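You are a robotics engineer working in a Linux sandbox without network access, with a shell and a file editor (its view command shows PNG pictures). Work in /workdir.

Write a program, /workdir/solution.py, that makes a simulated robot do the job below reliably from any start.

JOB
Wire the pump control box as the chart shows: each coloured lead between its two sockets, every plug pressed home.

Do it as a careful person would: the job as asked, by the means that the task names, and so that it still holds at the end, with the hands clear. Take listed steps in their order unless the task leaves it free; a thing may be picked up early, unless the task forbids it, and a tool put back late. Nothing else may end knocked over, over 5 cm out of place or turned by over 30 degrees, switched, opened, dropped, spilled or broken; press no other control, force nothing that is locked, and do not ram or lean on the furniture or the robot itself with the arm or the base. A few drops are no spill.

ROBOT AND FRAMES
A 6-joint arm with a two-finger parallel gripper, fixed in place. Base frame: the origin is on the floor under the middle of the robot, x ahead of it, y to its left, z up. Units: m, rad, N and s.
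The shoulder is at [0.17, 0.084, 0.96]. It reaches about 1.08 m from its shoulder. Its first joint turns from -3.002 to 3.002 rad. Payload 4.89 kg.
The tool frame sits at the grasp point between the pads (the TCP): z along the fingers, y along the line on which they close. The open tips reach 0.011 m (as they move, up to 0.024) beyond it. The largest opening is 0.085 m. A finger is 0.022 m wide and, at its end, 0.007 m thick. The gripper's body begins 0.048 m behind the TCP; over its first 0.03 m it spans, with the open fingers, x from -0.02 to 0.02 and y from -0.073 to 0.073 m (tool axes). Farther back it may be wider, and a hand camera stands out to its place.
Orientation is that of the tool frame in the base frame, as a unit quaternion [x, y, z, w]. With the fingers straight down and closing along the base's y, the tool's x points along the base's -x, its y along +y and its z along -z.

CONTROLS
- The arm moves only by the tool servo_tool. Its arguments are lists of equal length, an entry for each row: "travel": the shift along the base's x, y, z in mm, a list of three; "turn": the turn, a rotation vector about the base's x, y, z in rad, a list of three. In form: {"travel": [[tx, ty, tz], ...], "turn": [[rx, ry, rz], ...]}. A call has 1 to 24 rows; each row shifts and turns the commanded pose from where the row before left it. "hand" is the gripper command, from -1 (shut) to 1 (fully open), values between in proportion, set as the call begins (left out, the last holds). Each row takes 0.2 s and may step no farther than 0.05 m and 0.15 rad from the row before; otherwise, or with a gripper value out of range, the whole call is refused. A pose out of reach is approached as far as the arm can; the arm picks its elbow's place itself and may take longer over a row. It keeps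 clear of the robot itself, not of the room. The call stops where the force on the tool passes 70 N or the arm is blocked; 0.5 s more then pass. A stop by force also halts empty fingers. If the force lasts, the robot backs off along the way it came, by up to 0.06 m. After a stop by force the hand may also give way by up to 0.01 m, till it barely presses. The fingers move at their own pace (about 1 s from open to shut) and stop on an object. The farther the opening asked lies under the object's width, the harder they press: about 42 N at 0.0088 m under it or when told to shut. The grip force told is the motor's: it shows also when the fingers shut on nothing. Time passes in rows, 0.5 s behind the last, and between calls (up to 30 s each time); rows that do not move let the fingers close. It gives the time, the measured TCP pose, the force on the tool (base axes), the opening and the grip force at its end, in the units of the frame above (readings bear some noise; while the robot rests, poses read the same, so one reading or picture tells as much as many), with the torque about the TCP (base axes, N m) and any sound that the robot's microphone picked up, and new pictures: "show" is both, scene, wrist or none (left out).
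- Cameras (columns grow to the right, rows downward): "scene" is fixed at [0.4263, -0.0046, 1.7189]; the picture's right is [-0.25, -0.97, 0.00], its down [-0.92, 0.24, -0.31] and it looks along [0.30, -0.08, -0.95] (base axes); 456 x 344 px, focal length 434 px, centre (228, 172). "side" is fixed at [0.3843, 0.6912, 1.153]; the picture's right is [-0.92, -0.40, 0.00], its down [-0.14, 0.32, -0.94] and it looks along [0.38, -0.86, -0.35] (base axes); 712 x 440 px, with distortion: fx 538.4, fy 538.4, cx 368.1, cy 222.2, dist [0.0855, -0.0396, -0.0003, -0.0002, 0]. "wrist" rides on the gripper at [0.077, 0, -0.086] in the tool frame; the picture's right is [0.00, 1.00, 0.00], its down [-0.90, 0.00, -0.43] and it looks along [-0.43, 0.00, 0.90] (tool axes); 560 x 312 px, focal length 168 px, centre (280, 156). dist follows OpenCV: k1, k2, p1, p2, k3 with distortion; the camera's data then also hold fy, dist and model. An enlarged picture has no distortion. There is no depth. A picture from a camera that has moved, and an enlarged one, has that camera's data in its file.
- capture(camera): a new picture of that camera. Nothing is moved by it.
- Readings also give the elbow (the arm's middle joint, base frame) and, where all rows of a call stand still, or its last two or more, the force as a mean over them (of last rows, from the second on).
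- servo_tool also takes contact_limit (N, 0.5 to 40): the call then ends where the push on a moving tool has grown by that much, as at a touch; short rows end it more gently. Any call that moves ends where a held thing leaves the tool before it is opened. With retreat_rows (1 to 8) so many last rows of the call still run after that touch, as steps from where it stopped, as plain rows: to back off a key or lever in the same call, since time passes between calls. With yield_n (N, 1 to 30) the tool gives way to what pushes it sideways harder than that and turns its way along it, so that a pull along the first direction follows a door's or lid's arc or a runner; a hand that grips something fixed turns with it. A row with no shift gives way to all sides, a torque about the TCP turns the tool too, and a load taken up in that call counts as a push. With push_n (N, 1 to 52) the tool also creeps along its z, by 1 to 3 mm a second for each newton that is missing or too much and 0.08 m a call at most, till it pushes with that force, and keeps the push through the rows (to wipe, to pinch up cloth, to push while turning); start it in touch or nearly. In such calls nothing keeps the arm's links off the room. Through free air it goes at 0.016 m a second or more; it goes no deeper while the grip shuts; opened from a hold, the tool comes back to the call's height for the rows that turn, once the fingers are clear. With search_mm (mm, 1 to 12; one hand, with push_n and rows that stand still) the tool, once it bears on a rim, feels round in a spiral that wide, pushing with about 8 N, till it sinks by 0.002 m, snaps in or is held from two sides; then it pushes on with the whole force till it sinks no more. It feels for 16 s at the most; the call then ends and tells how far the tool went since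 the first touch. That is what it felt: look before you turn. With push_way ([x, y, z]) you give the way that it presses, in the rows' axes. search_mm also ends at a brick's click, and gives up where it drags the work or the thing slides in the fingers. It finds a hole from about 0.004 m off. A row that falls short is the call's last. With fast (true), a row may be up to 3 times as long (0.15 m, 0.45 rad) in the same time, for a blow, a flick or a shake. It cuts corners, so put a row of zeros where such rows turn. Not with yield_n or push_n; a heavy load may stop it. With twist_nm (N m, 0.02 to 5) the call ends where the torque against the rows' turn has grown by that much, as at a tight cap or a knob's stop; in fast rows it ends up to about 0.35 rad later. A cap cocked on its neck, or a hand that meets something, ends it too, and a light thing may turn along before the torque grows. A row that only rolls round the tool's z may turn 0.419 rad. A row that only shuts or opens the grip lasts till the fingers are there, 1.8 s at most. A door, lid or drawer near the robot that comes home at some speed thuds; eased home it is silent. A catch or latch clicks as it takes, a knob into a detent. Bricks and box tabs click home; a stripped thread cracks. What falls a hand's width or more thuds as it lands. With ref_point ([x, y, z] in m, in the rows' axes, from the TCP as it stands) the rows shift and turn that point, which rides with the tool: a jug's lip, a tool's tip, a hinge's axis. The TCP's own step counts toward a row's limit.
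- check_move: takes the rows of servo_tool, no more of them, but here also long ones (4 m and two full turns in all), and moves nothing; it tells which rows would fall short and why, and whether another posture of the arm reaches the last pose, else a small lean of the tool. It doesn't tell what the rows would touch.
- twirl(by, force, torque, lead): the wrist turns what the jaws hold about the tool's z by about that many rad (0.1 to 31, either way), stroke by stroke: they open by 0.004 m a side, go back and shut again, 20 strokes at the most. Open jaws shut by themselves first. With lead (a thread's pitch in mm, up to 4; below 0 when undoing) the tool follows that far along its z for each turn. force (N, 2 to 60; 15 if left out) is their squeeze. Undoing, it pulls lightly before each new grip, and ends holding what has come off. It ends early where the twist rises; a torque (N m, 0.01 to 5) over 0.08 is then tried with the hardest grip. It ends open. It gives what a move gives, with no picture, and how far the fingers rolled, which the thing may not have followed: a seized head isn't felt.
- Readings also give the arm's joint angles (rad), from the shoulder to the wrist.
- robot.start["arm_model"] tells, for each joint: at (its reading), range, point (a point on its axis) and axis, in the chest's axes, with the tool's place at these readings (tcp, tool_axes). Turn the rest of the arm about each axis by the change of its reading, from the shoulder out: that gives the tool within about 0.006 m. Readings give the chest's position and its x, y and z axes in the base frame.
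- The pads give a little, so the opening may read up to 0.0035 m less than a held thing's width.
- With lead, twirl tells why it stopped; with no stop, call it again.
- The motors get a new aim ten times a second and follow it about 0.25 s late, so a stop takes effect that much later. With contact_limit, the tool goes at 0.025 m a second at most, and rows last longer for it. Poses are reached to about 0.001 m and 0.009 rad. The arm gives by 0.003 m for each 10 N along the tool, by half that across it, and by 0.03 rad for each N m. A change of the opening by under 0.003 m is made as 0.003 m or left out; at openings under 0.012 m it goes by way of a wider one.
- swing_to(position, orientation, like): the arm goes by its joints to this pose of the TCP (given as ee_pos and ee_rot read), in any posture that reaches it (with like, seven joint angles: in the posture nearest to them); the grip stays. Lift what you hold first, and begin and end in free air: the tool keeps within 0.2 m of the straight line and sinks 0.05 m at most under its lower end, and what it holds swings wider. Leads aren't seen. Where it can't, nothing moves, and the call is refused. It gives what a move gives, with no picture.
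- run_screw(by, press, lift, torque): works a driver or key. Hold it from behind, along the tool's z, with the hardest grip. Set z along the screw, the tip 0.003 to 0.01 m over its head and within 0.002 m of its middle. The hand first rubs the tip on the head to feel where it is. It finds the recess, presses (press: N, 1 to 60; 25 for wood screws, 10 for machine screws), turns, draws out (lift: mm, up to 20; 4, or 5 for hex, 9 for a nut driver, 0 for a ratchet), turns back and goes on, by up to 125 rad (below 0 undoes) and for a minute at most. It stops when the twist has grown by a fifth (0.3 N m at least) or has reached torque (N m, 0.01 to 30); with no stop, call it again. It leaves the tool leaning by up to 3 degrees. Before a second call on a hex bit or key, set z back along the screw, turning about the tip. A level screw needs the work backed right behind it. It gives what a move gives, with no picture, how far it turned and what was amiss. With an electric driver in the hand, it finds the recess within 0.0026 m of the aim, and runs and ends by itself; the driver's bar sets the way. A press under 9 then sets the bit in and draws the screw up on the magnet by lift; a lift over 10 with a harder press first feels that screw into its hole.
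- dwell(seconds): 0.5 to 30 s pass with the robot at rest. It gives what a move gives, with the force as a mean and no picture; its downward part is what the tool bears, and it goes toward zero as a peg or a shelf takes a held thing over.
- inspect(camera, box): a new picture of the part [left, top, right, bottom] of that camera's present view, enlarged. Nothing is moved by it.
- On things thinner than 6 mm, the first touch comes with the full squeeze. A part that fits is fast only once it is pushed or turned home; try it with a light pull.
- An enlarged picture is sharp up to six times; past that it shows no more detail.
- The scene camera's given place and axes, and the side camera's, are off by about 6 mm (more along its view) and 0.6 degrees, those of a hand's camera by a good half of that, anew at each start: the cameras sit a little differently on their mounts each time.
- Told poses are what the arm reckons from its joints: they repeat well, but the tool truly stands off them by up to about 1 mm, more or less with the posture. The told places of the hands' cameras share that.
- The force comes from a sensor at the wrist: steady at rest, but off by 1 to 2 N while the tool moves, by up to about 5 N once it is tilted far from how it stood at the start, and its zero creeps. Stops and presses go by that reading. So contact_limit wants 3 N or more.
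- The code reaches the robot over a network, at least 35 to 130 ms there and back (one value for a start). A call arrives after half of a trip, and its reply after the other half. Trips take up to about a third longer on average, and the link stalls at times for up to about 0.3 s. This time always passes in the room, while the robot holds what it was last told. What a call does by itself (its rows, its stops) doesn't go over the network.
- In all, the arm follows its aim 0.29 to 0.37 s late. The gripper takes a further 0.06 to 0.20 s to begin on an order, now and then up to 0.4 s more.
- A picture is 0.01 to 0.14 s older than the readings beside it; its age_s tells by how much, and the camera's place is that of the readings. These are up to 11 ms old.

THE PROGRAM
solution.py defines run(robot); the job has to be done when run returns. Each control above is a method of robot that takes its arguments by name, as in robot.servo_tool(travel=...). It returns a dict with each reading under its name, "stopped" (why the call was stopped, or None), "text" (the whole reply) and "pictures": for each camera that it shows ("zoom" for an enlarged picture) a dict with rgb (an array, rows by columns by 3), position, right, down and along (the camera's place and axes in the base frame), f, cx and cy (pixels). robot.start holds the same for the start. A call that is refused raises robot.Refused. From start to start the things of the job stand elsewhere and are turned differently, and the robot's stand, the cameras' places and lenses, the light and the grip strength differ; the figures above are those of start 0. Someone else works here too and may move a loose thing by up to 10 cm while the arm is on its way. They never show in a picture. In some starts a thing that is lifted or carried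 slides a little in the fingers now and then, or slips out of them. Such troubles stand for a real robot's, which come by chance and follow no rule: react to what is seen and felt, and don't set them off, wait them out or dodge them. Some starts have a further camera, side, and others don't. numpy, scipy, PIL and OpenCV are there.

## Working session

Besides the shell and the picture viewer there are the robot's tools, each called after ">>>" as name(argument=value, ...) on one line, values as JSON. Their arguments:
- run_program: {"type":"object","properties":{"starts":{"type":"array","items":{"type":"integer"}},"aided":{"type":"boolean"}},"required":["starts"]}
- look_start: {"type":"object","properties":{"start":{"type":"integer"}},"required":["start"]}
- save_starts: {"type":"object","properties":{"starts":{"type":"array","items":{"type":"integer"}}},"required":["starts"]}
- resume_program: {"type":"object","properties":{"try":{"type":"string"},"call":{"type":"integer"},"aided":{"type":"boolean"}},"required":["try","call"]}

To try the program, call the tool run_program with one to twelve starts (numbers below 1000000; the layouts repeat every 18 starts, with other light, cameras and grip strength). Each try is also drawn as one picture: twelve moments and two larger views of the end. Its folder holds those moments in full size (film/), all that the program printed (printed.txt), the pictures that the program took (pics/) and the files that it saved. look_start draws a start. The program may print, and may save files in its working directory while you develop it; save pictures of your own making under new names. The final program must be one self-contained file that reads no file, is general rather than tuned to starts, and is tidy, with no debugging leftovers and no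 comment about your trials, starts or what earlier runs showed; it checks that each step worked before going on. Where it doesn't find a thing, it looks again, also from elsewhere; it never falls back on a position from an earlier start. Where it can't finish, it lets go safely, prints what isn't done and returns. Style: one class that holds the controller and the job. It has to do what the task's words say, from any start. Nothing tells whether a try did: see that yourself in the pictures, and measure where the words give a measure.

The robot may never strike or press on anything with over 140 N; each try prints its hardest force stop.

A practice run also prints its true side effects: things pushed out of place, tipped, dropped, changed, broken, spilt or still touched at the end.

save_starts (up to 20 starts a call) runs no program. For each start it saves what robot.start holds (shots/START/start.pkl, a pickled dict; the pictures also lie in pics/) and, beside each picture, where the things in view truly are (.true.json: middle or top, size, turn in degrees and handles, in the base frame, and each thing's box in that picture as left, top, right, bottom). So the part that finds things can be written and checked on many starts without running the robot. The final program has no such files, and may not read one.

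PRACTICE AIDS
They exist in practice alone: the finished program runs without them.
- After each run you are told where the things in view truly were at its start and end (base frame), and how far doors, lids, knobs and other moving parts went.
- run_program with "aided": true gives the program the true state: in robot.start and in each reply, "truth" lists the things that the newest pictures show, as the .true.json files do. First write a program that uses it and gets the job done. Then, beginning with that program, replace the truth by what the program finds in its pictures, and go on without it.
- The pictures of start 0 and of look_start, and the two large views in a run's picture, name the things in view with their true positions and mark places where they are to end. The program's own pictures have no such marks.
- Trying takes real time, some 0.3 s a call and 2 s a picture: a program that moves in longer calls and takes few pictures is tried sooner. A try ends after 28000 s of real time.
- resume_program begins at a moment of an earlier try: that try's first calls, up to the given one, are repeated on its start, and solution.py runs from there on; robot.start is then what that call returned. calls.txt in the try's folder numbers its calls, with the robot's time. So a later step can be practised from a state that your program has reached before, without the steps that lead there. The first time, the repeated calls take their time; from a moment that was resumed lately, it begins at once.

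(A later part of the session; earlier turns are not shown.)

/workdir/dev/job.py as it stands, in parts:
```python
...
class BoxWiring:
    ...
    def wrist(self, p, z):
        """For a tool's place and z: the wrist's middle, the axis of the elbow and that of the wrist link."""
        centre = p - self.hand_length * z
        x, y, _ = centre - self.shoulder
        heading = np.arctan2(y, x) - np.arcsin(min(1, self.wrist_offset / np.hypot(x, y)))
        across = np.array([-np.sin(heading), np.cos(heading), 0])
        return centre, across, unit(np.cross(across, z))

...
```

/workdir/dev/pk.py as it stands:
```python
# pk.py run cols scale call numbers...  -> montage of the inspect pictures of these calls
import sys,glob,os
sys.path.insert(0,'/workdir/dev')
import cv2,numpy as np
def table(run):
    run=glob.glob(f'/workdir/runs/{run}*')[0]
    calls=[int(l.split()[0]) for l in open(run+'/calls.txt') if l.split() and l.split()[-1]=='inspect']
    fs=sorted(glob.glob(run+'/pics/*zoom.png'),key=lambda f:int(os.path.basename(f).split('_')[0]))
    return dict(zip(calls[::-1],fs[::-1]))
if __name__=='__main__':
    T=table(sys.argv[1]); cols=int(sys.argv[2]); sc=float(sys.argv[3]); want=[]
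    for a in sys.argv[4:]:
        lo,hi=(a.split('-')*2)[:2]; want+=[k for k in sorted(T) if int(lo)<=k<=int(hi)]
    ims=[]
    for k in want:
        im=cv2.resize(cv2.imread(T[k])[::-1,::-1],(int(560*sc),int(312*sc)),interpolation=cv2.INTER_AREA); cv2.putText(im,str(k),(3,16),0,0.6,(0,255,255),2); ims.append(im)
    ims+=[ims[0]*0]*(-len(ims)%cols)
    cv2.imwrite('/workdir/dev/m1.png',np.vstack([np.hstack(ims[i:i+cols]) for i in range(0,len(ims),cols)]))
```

>>> run_program(starts=[109,110,111,112,113,114,115,116,117])

```text
start 109: the program ran to its end; ended at 752 s after 441 calls; force stops 0; side effects: none; picture: runs/042_start109/film.png
truly, at the start (base frame, m): brown lead middle [0.83, 0.42, 0.743]; brown plug middle [0.834, 0.356, 0.746], turned -15.0 degrees; brown plug middle [0.794, 0.367, 0.746], turned -15.0 degrees; red lead middle [0.794, 0.313, 0.743]; red plug middle [0.812, 0.252, 0.746], turned -3.0 degrees; red plug middle [0.77, 0.254, 0.746], turned -3.0 degrees; blue lead middle [0.655, 0.42, 0.743]; blue plug middle [0.69, 0.364, 0.746], turned 13.0 degrees; blue plug middle [0.649, 0.354, 0.746], turned 14.0 degrees; green lead middle [0.558, 0.349, 0.742]; green plug middle [0.619, 0.276, 0.746], turned 27.0 degrees; green plug middle [0.581, 0.257, 0.746], turned 27.0 degrees; black lead middle [0.842, -0.21, 0.743]; black plug middle [0.865, -0.151, 0.746], turned -1.0 degrees; black plug middle [0.823, -0.15, 0.746], turned -2.0 degrees; orange lead middle [0.707, -0.207, 0.743]
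truly, at the end (base frame, m): brown lead middle [0.777, 0.169, 0.854]; brown plug middle [0.773, 0.142, 0.794], turned -141.0 degrees; brown plug middle [0.771, 0.196, 0.794], turned -157.0 degrees; red lead middle [0.778, 0.079, 0.854]; red plug middle [0.773, 0.056, 0.794], turned -157.0 degrees; red plug middle [0.773, 0.104, 0.794], turned -155.0 degrees; blue lead middle [0.709, 0.159, 0.855]; blue plug middle [0.693, 0.126, 0.794], turned -166.0 degrees; blue plug middle [0.715, 0.196, 0.794], turned 173.0 degrees; green lead middle [0.674, 0.077, 0.834]; green plug middle [0.652, -0.036, 0.794], turned -73.0 degrees; green plug middle [0.659, 0.196, 0.794], turned 114.0 degrees; black lead middle [0.781, -0.009, 0.854]; black plug middle [0.773, 0.018, 0.794], turned 30.0 degrees; black plug middle [0.778, -0.036, 0.794], turned 38.0 degrees; orange lead middle [0.725, 0.007, 0.854]
All leads are wired as the chart shows.

start 110: the program ran to its end; ended at 777 s after 470 calls; force stops 0; side effects: none; picture: runs/042_start110/film.png
truly, at the start (base frame, m): brown lead middle [0.938, 0.424, 0.743]; brown plug middle [0.956, 0.363, 0.746], turned -4.0 degrees; brown plug middle [0.914, 0.365, 0.746], turned -3.0 degrees; red lead middle [0.829, 0.444, 0.743]; red plug middle [0.822, 0.381, 0.746], turned -25.0 degrees; red plug middle [0.784, 0.398, 0.746], turned -24.0 degrees; blue lead middle [0.75, 0.367, 0.743]; blue plug middle [0.756, 0.302, 0.746], turned -13.0 degrees; blue plug middle [0.715, 0.311, 0.746], turned -13.0 degrees; green lead middle [0.559, 0.447, 0.742]; green plug middle [0.605, 0.364, 0.746], turned 16.0 degrees; green plug middle [0.565, 0.352, 0.746], turned 16.0 degrees; black lead middle [0.854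, -0.203, 0.743]; black plug middle [0.838, -0.141, 0.746], turned 34.0 degrees; black plug middle [0.803, -0.164, 0.746], turned 33.0 degrees; orange lead middle [0.766, -0.152, 0.743]
truly, at the end (base frame, m): brown lead middle [0.828, 0.219, 0.854]; brown plug middle [0.824, 0.192, 0.794], turned -156.0 degrees; brown plug middle [0.821, 0.246, 0.794], turned -157.0 degrees; red lead middle [0.828, 0.13, 0.854]; red plug middle [0.823, 0.106, 0.794], turned -157.0 degrees; red plug middle [0.823, 0.154, 0.794], turned -156.0 degrees; blue lead middle [0.76, 0.21, 0.855]; blue plug middle [0.743, 0.176, 0.794], turned -159.0 degrees; blue plug middle [0.765, 0.246, 0.794], turned -172.0 degrees; green lead middle [0.724, 0.126, 0.835]; green plug middle [0.702, 0.014, 0.794], turned -68.0 degrees; green plug middle [0.709, 0.246, 0.794], turned 113.0 degrees; black lead middle [0.831, 0.042, 0.854]; black plug middle [0.824, 0.068, 0.794], turned 23.0 degrees; black plug middle [0.828, 0.014, 0.794], turned 22.0 degrees; orange lead middle [0.771, 0.056, 0.856]
All leads are wired as the chart shows.

start 111: the program ran to its end; ended at 708 s after 439 calls; force stops 0; side effects: none; picture: runs/042_start111/film.png
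truly, at the start (base frame, m): brown lead middle [0.802, 0.291, 0.743]; brown plug middle [0.815, 0.229, 0.746], turned -8.0 degrees; brown plug middle [0.773, 0.234, 0.746], turned -8.0 degrees; red lead middle [0.769, 0.226, 0.743]; red plug middle [0.763, 0.163, 0.746], turned -25.0 degrees; red plug middle [0.725, 0.181, 0.746], turned -25.0 degrees; blue lead middle [0.631, 0.26, 0.743]; blue plug middle [0.653, 0.198, 0.746], turned 1.0 degrees; blue plug middle [0.611, 0.197, 0.746], turned 1.0 degrees; green lead middle [0.497, 0.25, 0.742]; green plug middle [0.517, 0.157, 0.746], turned -1.0 degrees; green plug middle [0.475, 0.157, 0.746], turned -1.0 degrees; black lead middle [0.859, -0.291, 0.743]; black plug middle [0.848, -0.228, 0.746], turned 29.0 degrees; black plug middle [0.811, -0.248, 0.746], turned 29.0 degrees; orange lead middle [0.719, -0.298, 0.743]
truly, at the end (base frame, m): brown lead middle [0.727, 0.069, 0.854]; brown plug middle [0.723, 0.042, 0.794], turned -153.0 degrees; brown plug middle [0.721, 0.096, 0.794], turned -157.0 degrees; red lead middle [0.728, -0.02, 0.854]; red plug middle [0.723, -0.044, 0.794], turned -143.0 degrees; red plug middle [0.723, 0.004, 0.794], turned -157.0 degrees; blue lead middle [0.659, 0.058, 0.854]; blue plug middle [0.643, 0.026, 0.794], turned 161.0 degrees; blue plug middle [0.665, 0.096, 0.794], turned 157.0 degrees; green lead middle [0.621, -0.022, 0.849]; green plug middle [0.609, 0.096, 0.794], turned 113.0 degrees; green plug middle [0.602, -0.136, 0.794], turned 160.0 degrees; black lead middle [0.731, -0.108, 0.854]; black plug middle [0.723, -0.082, 0.794], turned 28.0 degrees; black plug middle [0.729, -0.136, 0.794], turned 37.0 degrees; orange lead middle [0.673, -0.093, 0.856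]
All leads are wired as the chart shows.

start 112: the program ran to its end; ended at 712 s after 450 calls; force stops 0; side effects: none; picture: runs/042_start112/film.png
truly, at the start (base frame, m): brown lead middle [0.771, 0.263, 0.743]; brown plug middle [0.813, 0.216, 0.746], turned 22.0 degrees; brown plug middle [0.775, 0.198, 0.746], turned 22.0 degrees; red lead middle [0.718, 0.238, 0.743]; red plug middle [0.722, 0.174, 0.746], turned -16.0 degrees; red plug middle [0.681, 0.187, 0.746], turned -16.0 degrees; blue lead middle [0.602, 0.292, 0.743]; blue plug middle [0.625, 0.23, 0.746], turned 2.0 degrees; blue plug middle [0.583, 0.229, 0.746], turned 2.0 degrees; green lead middle [0.528, 0.272, 0.742]; green plug middle [0.526, 0.177, 0.746], turned -14.0 degrees; green plug middle [0.485, 0.187, 0.746], turned -14.0 degrees; black lead middle [0.744, -0.34, 0.743]; black plug middle [0.79, -0.297, 0.746], turned -27.0 degrees; black plug middle [0.754, -0.277, 0.746], turned -31.0 degrees; orange lead middle [0.755, -0.264, 0.743]
truly, at the end (base frame, m): brown lead middle [0.727, 0.069, 0.854]; brown plug middle [0.723, 0.042, 0.794], turned -161.0 degrees; brown plug middle [0.721, 0.096, 0.794], turned -173.0 degrees; red lead middle [0.728, -0.02, 0.854]; red plug middle [0.723, -0.044, 0.794], turned -145.0 degrees; red plug middle [0.723, 0.004, 0.794], turned -157.0 degrees; blue lead middle [0.66, 0.061, 0.855]; blue plug middle [0.643, 0.026, 0.794], turned -159.0 degrees; blue plug middle [0.665, 0.096, 0.794], turned -172.0 degrees; green lead middle [0.621, -0.022, 0.847]; green plug middle [0.609, 0.096, 0.794], turned 113.0 degrees; green plug middle [0.602, -0.136, 0.794], turned 150.0 degrees; black lead middle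 [0.731, -0.108, 0.853]; black plug middle [0.723, -0.082, 0.794], turned 35.0 degrees; black plug middle [0.728, -0.136, 0.794], turned 37.0 degrees; orange lead middle [0.669, -0.1, 0.857]
All leads are wired as the chart shows.

start 113: the program ran to its end; ended at 3031 s after 1721 calls; force stops 10, the hardest at 82 N; side effects: none; picture: runs/042_start113/film.png
truly, at the start (base frame, m): brown lead middle [0.909, 0.302, 0.743]; brown plug middle [0.91, 0.239, 0.746], turned -18.0 degrees; brown plug middle [0.87, 0.252, 0.746], turned -18.0 degrees; red lead middle [0.778, 0.393, 0.743]; red plug middle [0.807, 0.337, 0.746], turned 8.0 degrees; red plug middle [0.766, 0.331, 0.746], turned 8.0 degrees; blue lead middle [0.738, 0.32, 0.743]; blue plug middle [0.777, 0.265, 0.746], turned 15.0 degrees; blue plug middle [0.737, 0.254, 0.746], turned 15.0 degrees; green lead middle [0.65, 0.44, 0.742]; green plug middle [0.629, 0.347, 0.746], turned -25.0 degrees; green plug middle [0.591, 0.364, 0.746], turned -25.0 degrees; black lead middle [0.969, -0.095, 0.743]; black plug middle [0.991, -0.035, 0.746], turned 0.0 degrees; black plug middle [0.949, -0.035, 0.746], turned 0.0 degrees; orange lead middle [0.877, -0.176, 0.743]
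truly, at the end (base frame, m): brown lead middle [0.826, 0.168, 0.854]; brown plug middle [0.823, 0.142, 0.794], turned -165.0 degrees; brown plug middle [0.821, 0.196, 0.794], turned -172.0 degrees; red lead middle [0.836, 0.081, 0.829]; red plug middle [0.823, 0.104, 0.794], turned 111.0 degrees; red plug middle [0.824, 0.055, 0.794], turned -82.0 degrees; blue lead middle [0.767, 0.106, 0.794]; blue plug middle [0.757, 0.164, 0.787], turned 178.0 degrees; blue plug middle [0.734, 0.159, 0.785], turned -161.0 degrees; green lead middle [0.783, 0.117, 0.816]; green plug middle [0.786, 0.0, 0.765], turned -61.0 degrees; green plug middle [0.71, 0.195, 0.795], turned 113.0 degrees; black lead middle [0.829, -0.015, 0.853]; black plug middle [0.823, 0.017, 0.794], turned 65.0 degrees; black plug middle [0.828, -0.036, 0.794], turned 37.0 degrees; orange lead middle [0.79, 0.016, 0.828]
Not done: no plug is home in mains N, motor E, capacitor A, capacitor B, capacitor C.

start 114: the program ran to its end; ended at 796 s after 460 calls; force stops 0; side effects: none; picture: runs/042_start114/film.png
truly, at the start (base frame, m): brown lead middle [0.795, 0.319, 0.743]; brown plug middle [0.844, 0.277, 0.746], turned 31.0 degrees; brown plug middle [0.808, 0.256, 0.746], turned 31.0 degrees; red lead middle [0.714, 0.311, 0.743]; red plug middle [0.754, 0.261, 0.746], turned 19.0 degrees; red plug middle [0.714, 0.248, 0.746], turned 19.0 degrees; blue lead middle [0.66, 0.354, 0.743]; blue plug middle [0.673, 0.29, 0.746], turned -7.0 degrees; blue plug middle [0.631, 0.294, 0.746], turned -7.0 degrees; green lead middle [0.511, 0.281, 0.742]; green plug middle [0.557, 0.197, 0.746], turned 16.0 degrees; green plug middle [0.517, 0.186, 0.746], turned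 16.0 degrees; black lead middle [0.853, -0.238, 0.743]; black plug middle [0.833, -0.178, 0.746], turned 38.0 degrees; black plug middle [0.8, -0.203, 0.746], turned 38.0 degrees; orange lead middle [0.739, -0.241, 0.743]
truly, at the end (base frame, m): brown lead middle [0.778, 0.118, 0.854]; brown plug middle [0.774, 0.092, 0.794], turned -158.0 degrees; brown plug middle [0.771, 0.146, 0.794], turned -171.0 degrees; red lead middle [0.777, 0.031, 0.854]; red plug middle [0.773, 0.006, 0.794], turned -127.0 degrees; red plug middle [0.773, 0.054, 0.794], turned -157.0 degrees; blue lead middle [0.709, 0.109, 0.855]; blue plug middle [0.693, 0.076, 0.794], turned -177.0 degrees; blue plug middle [0.715, 0.146, 0.794], turned 173.0 degrees; green lead middle [0.675, 0.028, 0.834]; green plug middle [0.652, -0.086, 0.794], turned -80.0 degrees; green plug middle [0.659, 0.146, 0.794], turned 113.0 degrees; black lead middle [0.781, -0.059, 0.854]; black plug middle [0.773, -0.032, 0.794], turned 23.0 degrees; black plug middle [0.778, -0.086, 0.794], turned 20.0 degrees; orange lead middle [0.725, -0.043, 0.855]
All leads are wired as the chart shows.

start 115: the program ran to its end; ended at 824 s after 491 calls; force stops 0; side effects: none; picture: runs/042_start115/film.png
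truly, at the start (base frame, m): brown lead middle [0.994, 0.277, 0.743]; brown plug middle [1.011, 0.215, 0.746], turned -4.0 degrees; brown plug middle [0.969, 0.218, 0.746], turned -4.0 degrees; red lead middle [0.861, 0.375, 0.743]; red plug middle [0.877, 0.313, 0.746], turned -5.0 degrees; red plug middle [0.835, 0.317, 0.746], turned -5.0 degrees; blue lead middle [0.758, 0.405, 0.743]; blue plug middle [0.778, 0.342, 0.746], turned -1.0 degrees; blue plug middle [0.736, 0.343, 0.746], turned 0.0 degrees; green lead middle [0.622, 0.282, 0.742]; green plug middle [0.677, 0.204, 0.746], turned 22.0 degrees; green plug middle [0.639, 0.188, 0.746], turned 23.0 degrees; black lead middle [0.937, -0.208, 0.743]; black plug middle [0.953, -0.146, 0.746], turned 6.0 degrees; black plug middle [0.911, -0.15, 0.746], turned 6.0 degrees; orange lead middle [0.812, -0.26, 0.743]
truly, at the end (base frame, m): brown lead middle [0.877, 0.169, 0.854]; brown plug middle [0.873, 0.142, 0.794], turned -149.0 degrees; brown plug middle [0.872, 0.196, 0.794], turned -157.0 degrees; red lead middle [0.879, 0.081, 0.854]; red plug middle [0.873, 0.056, 0.794], turned -130.0 degrees; red plug middle [0.874, 0.104, 0.794], turned -157.0 degrees; blue lead middle [0.811, 0.16, 0.855]; blue plug middle [0.794, 0.126, 0.794], turned -162.0 degrees; blue plug middle [0.815, 0.196, 0.794], turned 173.0 degrees; green lead middle [0.775, 0.078, 0.835]; green plug middle [0.752, -0.036, 0.794], turned -83.0 degrees; green plug middle [0.759, 0.196, 0.794], turned 114.0 degrees; black lead middle [0.881, -0.009, 0.854]; black plug middle [0.873, 0.018, 0.794], turned 27.0 degrees; black plug middle [0.878, -0.036, 0.794], turned 37.0 degrees; orange lead middle [0.824, 0.007, 0.855]
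All leads are wired as the chart shows.

start 116: the program ran to its end; ended at 691 s after 421 calls; force stops 0; side effects: none; picture: runs/042_start116/film.png
truly, at the start (base frame, m): brown lead middle [0.757, 0.37, 0.743]; brown plug middle [0.793, 0.317, 0.746], turned 15.0 degrees; brown plug middle [0.753, 0.306, 0.746], turned 15.0 degrees; red lead middle [0.702, 0.371, 0.743]; red plug middle [0.704, 0.308, 0.746], turned -18.0 degrees; red plug middle [0.664, 0.32, 0.746], turned -18.0 degrees; blue lead middle [0.506, 0.248, 0.745]; blue plug middle [0.521, 0.185, 0.746], turned -3.0 degrees; blue plug middle [0.479, 0.187, 0.746], turned -3.0 degrees; green lead middle [0.521, 0.342, 0.742]; green plug middle [0.52, 0.247, 0.746], turned -13.0 degrees; green plug middle [0.479, 0.257, 0.746], turned -13.0 degrees; black lead middle [0.765, -0.152, 0.743]; black plug middle [0.755, -0.089, 0.746], turned 29.0 degrees; black plug middle [0.718, -0.109, 0.746], turned 29.0 degrees; orange lead middle [0.643, -0.206, 0.743]
truly, at the end (base frame, m): brown lead middle [0.727, 0.169, 0.854]; brown plug middle [0.723, 0.142, 0.794], turned -158.0 degrees; brown plug middle [0.721, 0.196, 0.794], turned -172.0 degrees; red lead middle [0.728, 0.081, 0.854]; red plug middle [0.723, 0.056, 0.794], turned -139.0 degrees; red plug middle [0.723, 0.104, 0.794], turned -157.0 degrees; blue lead middle [0.655, 0.158, 0.855]; blue plug middle [0.643, 0.126, 0.794], turned 178.0 degrees; blue plug middle [0.665, 0.196, 0.794], turned 173.0 degrees; green lead middle [0.625, 0.08, 0.842]; green plug middle [0.602, -0.036, 0.794], turned -173.0 degrees; green plug middle [0.609, 0.196, 0.794], turned 113.0 degrees; black lead middle [0.73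, -0.008, 0.854]; black plug middle [0.723, 0.018, 0.794], turned 23.0 degrees; black plug middle [0.728, -0.036, 0.794], turned 37.0 degrees; orange lead middle [0.675, 0.009, 0.855]
All leads are wired as the chart shows.

start 117: the program ran to its end; ended at 716 s after 429 calls; force stops 0; side effects: none; picture: runs/042_start117/film.png
truly, at the start (base frame, m): brown lead middle [0.809, 0.247, 0.743]; brown plug middle [0.791, 0.185, 0.746], turned -35.0 degrees; brown plug middle [0.757, 0.209, 0.746], turned -35.0 degrees; red lead middle [0.699, 0.335, 0.743]; red plug middle [0.709, 0.272, 0.746], turned -10.0 degrees; red plug middle [0.668, 0.28, 0.746], turned -10.0 degrees; blue lead middle [0.596, 0.32, 0.743]; blue plug middle [0.622, 0.259, 0.746], turned 4.0 degrees; blue plug middle [0.58, 0.256, 0.746], turned 4.0 degrees; green lead middle [0.523, 0.278, 0.742]; green plug middle [0.518, 0.183, 0.746], turned -16.0 degrees; green plug middle [0.477, 0.194, 0.746], turned -15.0 degrees; black lead middle [0.855, -0.197, 0.743]; black plug middle [0.866, -0.134, 0.746], turned 9.0 degrees; black plug middle [0.825, -0.141, 0.746], turned 9.0 degrees; orange lead middle [0.681, -0.233, 0.743]
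truly, at the end (base frame, m): brown lead middle [0.727, 0.118, 0.854]; brown plug middle [0.723, 0.091, 0.794], turned -141.0 degrees; brown plug middle [0.721, 0.146, 0.794], turned -158.0 degrees; red lead middle [0.728, 0.029, 0.854]; red plug middle [0.723, 0.005, 0.794], turned -139.0 degrees; red plug middle [0.723, 0.053, 0.794], turned -157.0 degrees; blue lead middle [0.658, 0.11, 0.855]; blue plug middle [0.644, 0.076, 0.794], turned -157.0 degrees; blue plug middle [0.665, 0.146, 0.794], turned -138.0 degrees; green lead middle [0.62, 0.026, 0.849]; green plug middle [0.609, 0.145, 0.794], turned 113.0 degrees; green plug middle [0.602, -0.087, 0.794], turned 131.0 degrees; black lead middle [0.729, -0.059, 0.854]; black plug middle [0.723, -0.032, 0.794], turned 36.0 degrees; black plug middle [0.728, -0.086, 0.794], turned 37.0 degrees; orange lead middle [0.672, -0.045, 0.856]
All leads are wired as the chart shows.
```

View /workdir/runs/042_start113/film.png

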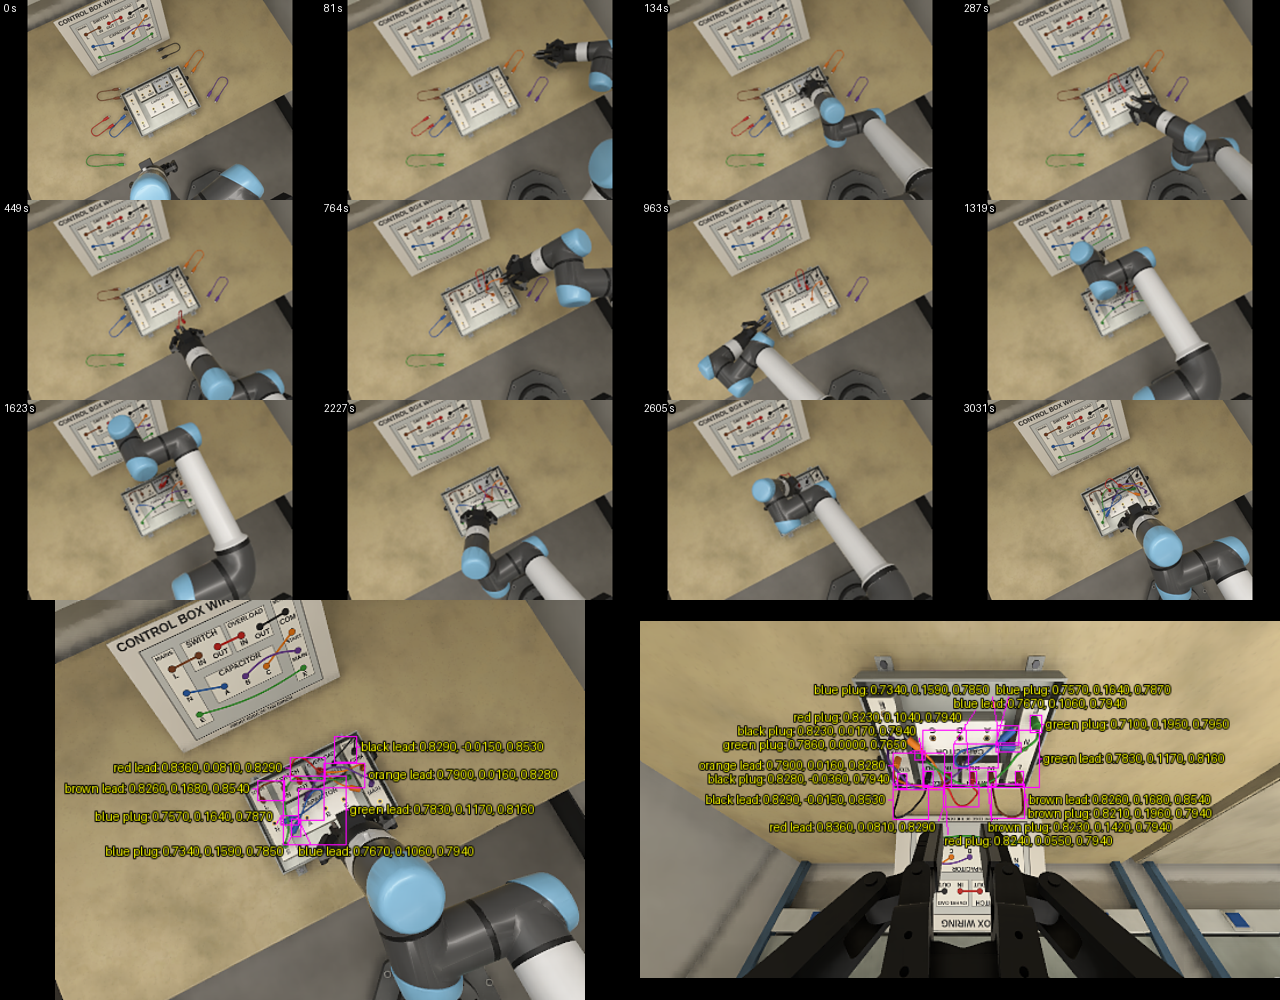

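```bash
cd /workdir; ls runs/042_start113 runs/042_start113/film; ls runs/042_start113/pics | wc -l; head -3 runs/042_start113/calls.txt; awk '$4=="inspect"{printf "%s@%d ",$1,$2}' runs/042_start113/calls.txt | cut -c1-1800
```

```text
runs/042_start113:
calls.txt
film
film.png
pics
printed.txt
solution.py

runs/042_start113/film:
00_0s.png
01_81s.png
02_134s.png
03_287s.png
04_449s.png
05_764s.png
06_963s.png
07_1319s.png
08_1623s.png
09_2227s.png
10_2605s.png
11_3031s.png
1228
1 1.1 s servo_tool
2 3.1 s servo_tool
3 3.2 s inspect
3@3 5@5 7@7 9@10 11@12 13@14 15@17 16@17 18@20 20@22 21@22 23@33 25@35 28@43 39@66 41@68 43@75 50@89 51@90 64@112 66@115 68@119 82@140 83@140 85@142 86@142 88@145 90@147 92@154 99@168 100@169 120@213 122@216 124@223 131@237 132@238 146@262 148@265 150@270 157@280 159@283 161@287 163@289 165@295 172@306 173@307 187@330 189@333 191@341 198@353 200@355 202@359 204@362 206@367 208@369 210@374 217@386 218@386 219@387 221@391 222@392 236@417 238@419 240@424 242@426 244@432 246@434 248@440 255@452 256@452 258@457 259@457 260@458 274@482 276@484 278@488 280@490 283@494 284@494 286@497 288@500 289@500 291@513 293@516 295@521 297@523 300@530 307@541 308@542 310@546 311@547 312@547 326@572 328@575 330@583 341@610 343@612 345@621 352@635 353@636 367@661 369@663 371@668 386@689 387@689 389@691 390@691 392@695 394@698 396@706 407@732 409@734 411@742 418@756 419@757 427@774 429@777 431@781 433@783 435@789 442@802 443@803 457@827 459@830 461@833 463@836 466@841 467@841 469@844 471@847 472@847 474@859 476@862 478@865 480@868 482@872 484@875 487@883 503@910 504@910 506@913 507@913 509@916 511@918 513@920 515@923 528@943 529@943 531@946 532@946 534@950 536@953 538@963 545@978 546@979 560@1003 562@1006 564@1010 578@1031 579@1031 581@1033 582@1033 584@1036 586@1039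 588@1046 595@1061 596@1061 610@1092 612@1095 614@1100 629@1123 630@1123 632@1125 633@1126 635@1130 637@1133 639@1142 647@1158 648@1159 662@1191 664@1193 666@1199 680@1223 681@1223 683@1226 684@1226 686@1228 687@1228 688@1228 689@1228 690@1228 691@1228 692@1228 693@1228 694@1228 695@1229 696@1229 697@1229 698@1229 700@1230 701@1231 702@1231 703@1231 704@1231 705@1231 706@1231 707@1231 708@1231 709@1231 710@1231 711@1231 712@1231 714@1233 715@1233 716@1233 717@1233 718@1233 719@1233 720@1233 721@1234 722@1234 723@1234 724@1234 725@
```

```bash
cd /workdir; python3 dev/pk.py 042_start113 6 0.5 120-331
```

```text
(no output)
```

View /workdir/dev/m1.png

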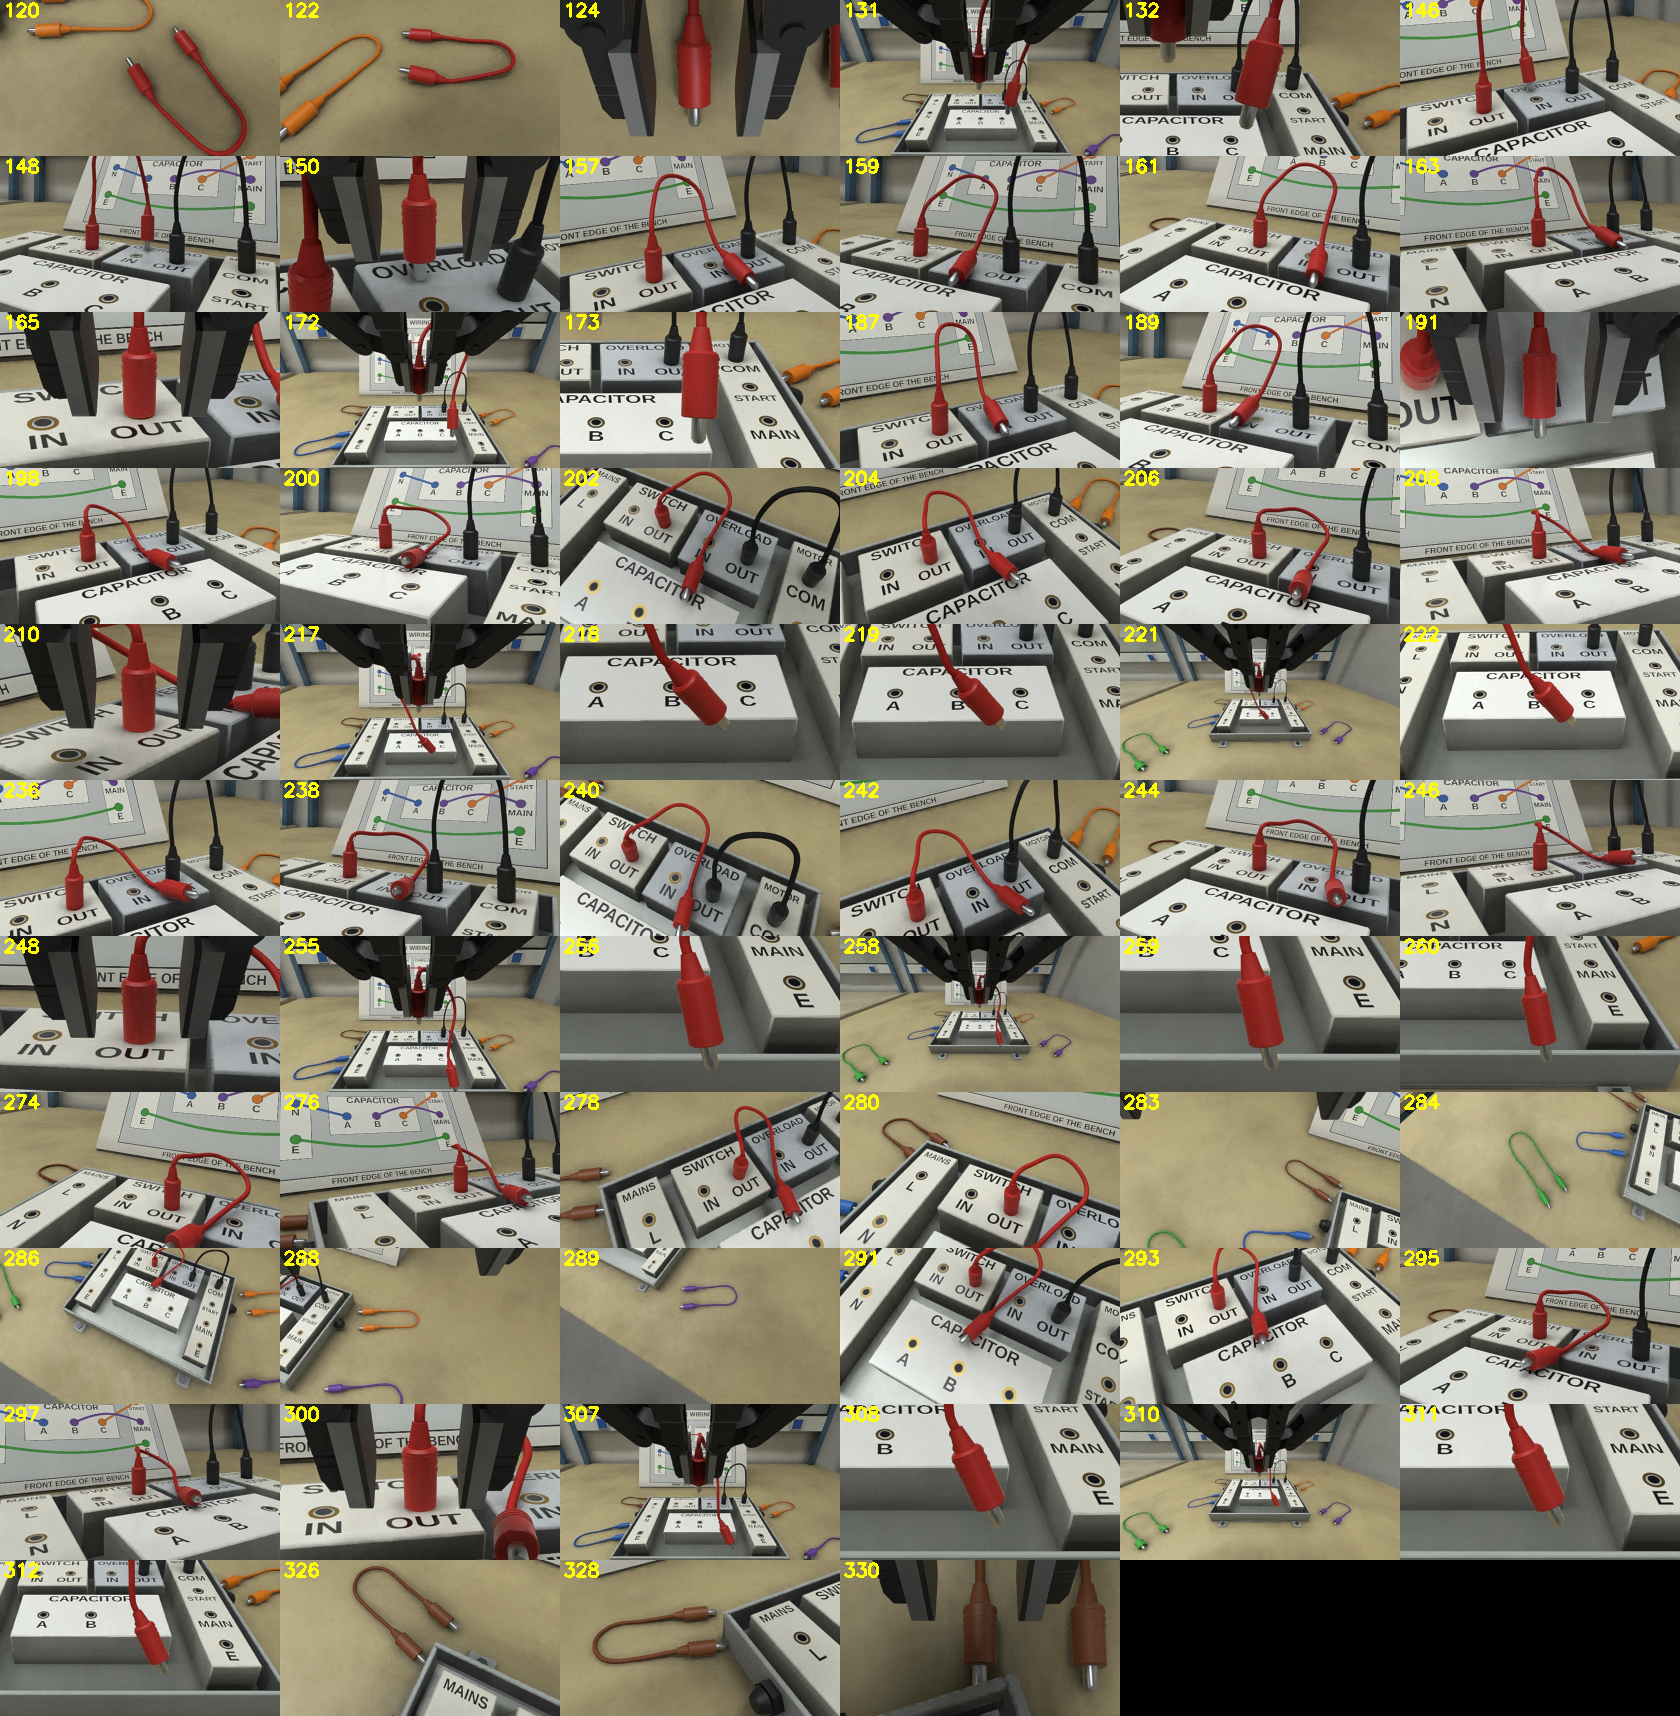

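```bash
cd /workdir; sed -n '149,158p;190,199p' runs/042_start113/calls.txt | tr '\n' ';'; python3 dev/pk.py 042_start113 3 1 146-150 187-191; cat > solution.py <<'E'
def run(robot):
    print(robot.start['text'][:900])
    r=robot.capture(camera='wrist')
    print([(t['name'],t['centre']) for t in r.get('truth',[]) if 'red plug' in t['name']])
E
```

```text
149 270.4 s servo_tool;150 270.4 s inspect;151 272.4 s servo_tool;152 273.4 s servo_tool;153 275.1 s servo_tool;154 276.4 s servo_tool;155 278.9 s servo_tool;156 280.7 s servo_tool;157 280.7 s inspect;158 283.0 s servo_tool;190 341.4 s servo_tool;191 341.4 s inspect;192 343.3 s servo_tool;193 344.4 s servo_tool;194 345.7 s servo_tool;195 347.0 s servo_tool;196 350.0 s servo_tool;197 353.6 s servo_tool;198 353.6 s inspect;199 355.9 s servo_tool;
```

View /workdir/dev/m1.png

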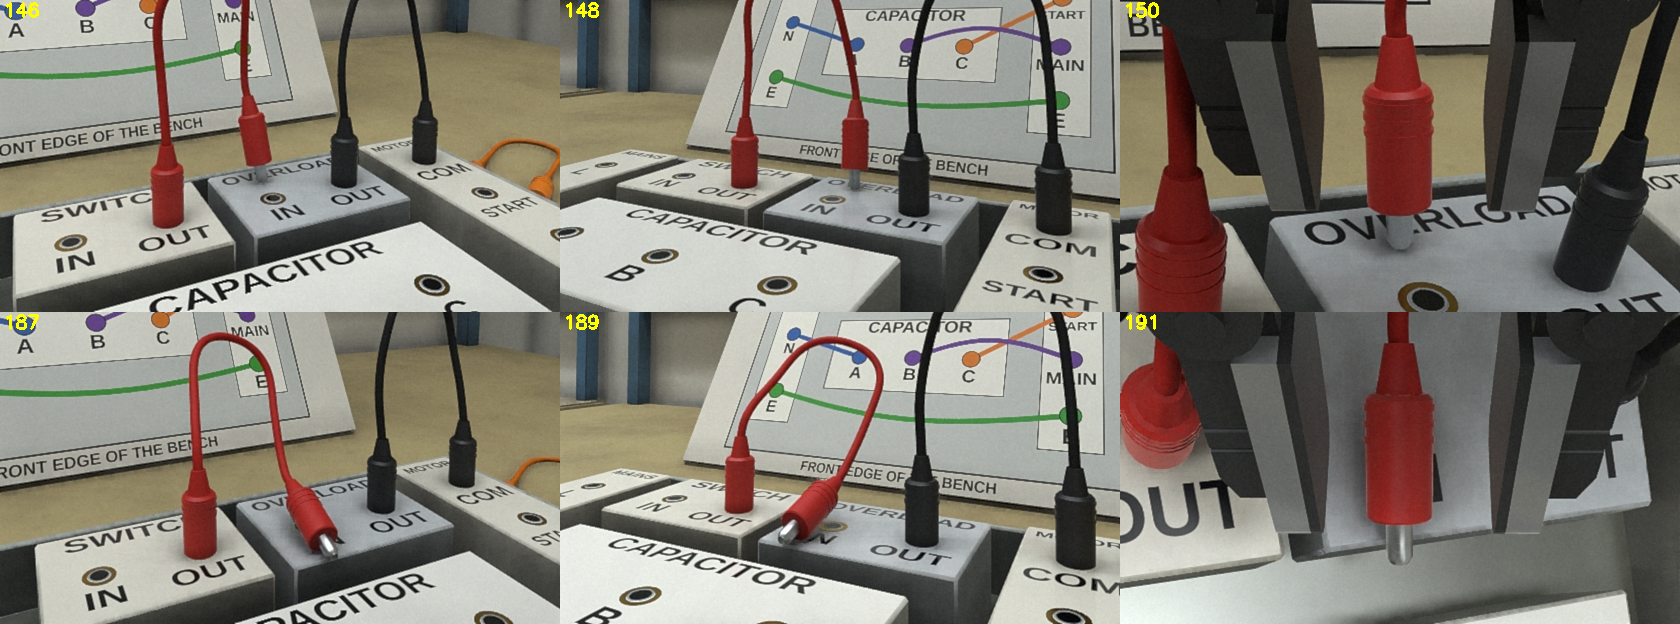

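>>> resume_program(try="042_start113", call=152, aided=true)

```text
start 113: the program ran to its end; ended at 274 s after 1 calls; force stops 0; side effects: cb red lead is still touched; picture: runs/043_start113/film.png
truly, at the start (base frame, m): brown lead middle [0.909, 0.302, 0.743]; brown plug middle [0.91, 0.239, 0.746], turned -18.0 degrees; brown plug middle [0.87, 0.252, 0.746], turned -18.0 degrees; red lead middle [0.778, 0.393, 0.743]; red plug middle [0.807, 0.337, 0.746], turned 8.0 degrees; red plug middle [0.766, 0.331, 0.746], turned 8.0 degrees; blue lead middle [0.738, 0.32, 0.743]; blue plug middle [0.777, 0.265, 0.746], turned 15.0 degrees; blue plug middle [0.737, 0.254, 0.746], turned 15.0 degrees; green lead middle [0.65, 0.44, 0.742]; green plug middle [0.629, 0.347, 0.746], turned -25.0 degrees; green plug middle [0.591, 0.364, 0.746], turned -25.0 degrees; black lead middle [0.969, -0.095, 0.743]; black plug middle [0.991, -0.035, 0.746], turned 0.0 degrees; black plug middle [0.949, -0.035, 0.746], turned 0.0 degrees; orange lead middle [0.877, -0.176, 0.743]
truly, at the end (base frame, m): brown lead middle [0.909, 0.302, 0.743]; brown plug middle [0.91, 0.239, 0.746], turned -18.0 degrees; brown plug middle [0.87, 0.252, 0.746], turned -18.0 degrees; red lead middle [0.857, 0.068, 0.816]; red plug middle [0.799, 0.047, 0.788], turned -87.0 degrees; red plug middle [0.824, 0.103, 0.794], turned -158.0 degrees; blue lead middle [0.738, 0.32, 0.743]; blue plug middle [0.777, 0.265, 0.746], turned 15.0 degrees; blue plug middle [0.737, 0.254, 0.746], turned 15.0 degrees; green lead middle [0.65, 0.44, 0.742]; green plug middle [0.629, 0.347, 0.746], turned -25.0 degrees; green plug middle [0.591, 0.364, 0.746], turned -25.0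 degrees; black lead middle [0.83, -0.008, 0.853]; black plug middle [0.823, 0.018, 0.794], turned 66.0 degrees; black plug middle [0.828, -0.036, 0.794], turned 37.0 degrees; orange lead middle [0.877, -0.176, 0.743]
clock: 273.4
ee_pos: [0.8348, 0.0657, 0.8218]
ee_rot: [0.207, 0.949, -0.147, 0.186]
wrist_force: [-1.9, 0.4, 2.0]
wrist_torque: [0.12, -0.03, 0.07]
opening: 0.0247
grip_force: 0.1
joint angles: [0.024, 0.81, 0.0, 1.442, 2.56, 1.943, 0.396]
elbow: [0.3681, 0.0149, 1.2532]
joints allow a turn about the tool's z of: [2.618, -3.316]
chest position: [0.0, -0.0002, 0.9601]
chest axes: [[1.0, 0.0, 0.0], [0.0, 1.0, 0.0], [0.0, 0.0, 1.0]]
[('red plug', [0.799, 0.047, 0.788]), ('red plug', [0.824, 0.103, 0.794])]
```

```bash
cd /workdir; ls runs/043_start113/pics | tail -4; ls runs/043_start113/film; python3 - <<'E'
import cv2,glob,os,numpy as np
from scipy.spatial.transform import Rotation as Ro
print(Ro.from_quat([0.207, 0.949, -0.147, 0.186]).as_matrix().round(2))
f=sorted(glob.glob('/workdir/runs/043_start113/pics/*wrist.png'),key=lambda f:int(os.path.basename(f).split('_')[0]))[-1]
a=cv2.resize(cv2.imread(f)[::-1,::-1],None,fx=2,fy=2,interpolation=cv2.INTER_CUBIC)
cv2.imwrite('/workdir/dev/m1.png',a)
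E
```

```text
185_wrist.json
185_wrist.png
00_0s.png
01_18s.png
02_41s.png
03_61s.png
04_81s.png
05_98s.png
06_111s.png
07_134s.png
08_165s.png
09_197s.png
10_238s.png
11_274s.png
[[-0.85  0.45  0.29]
 [ 0.34  0.87 -0.36]
 [-0.41 -0.2  -0.89]]
```

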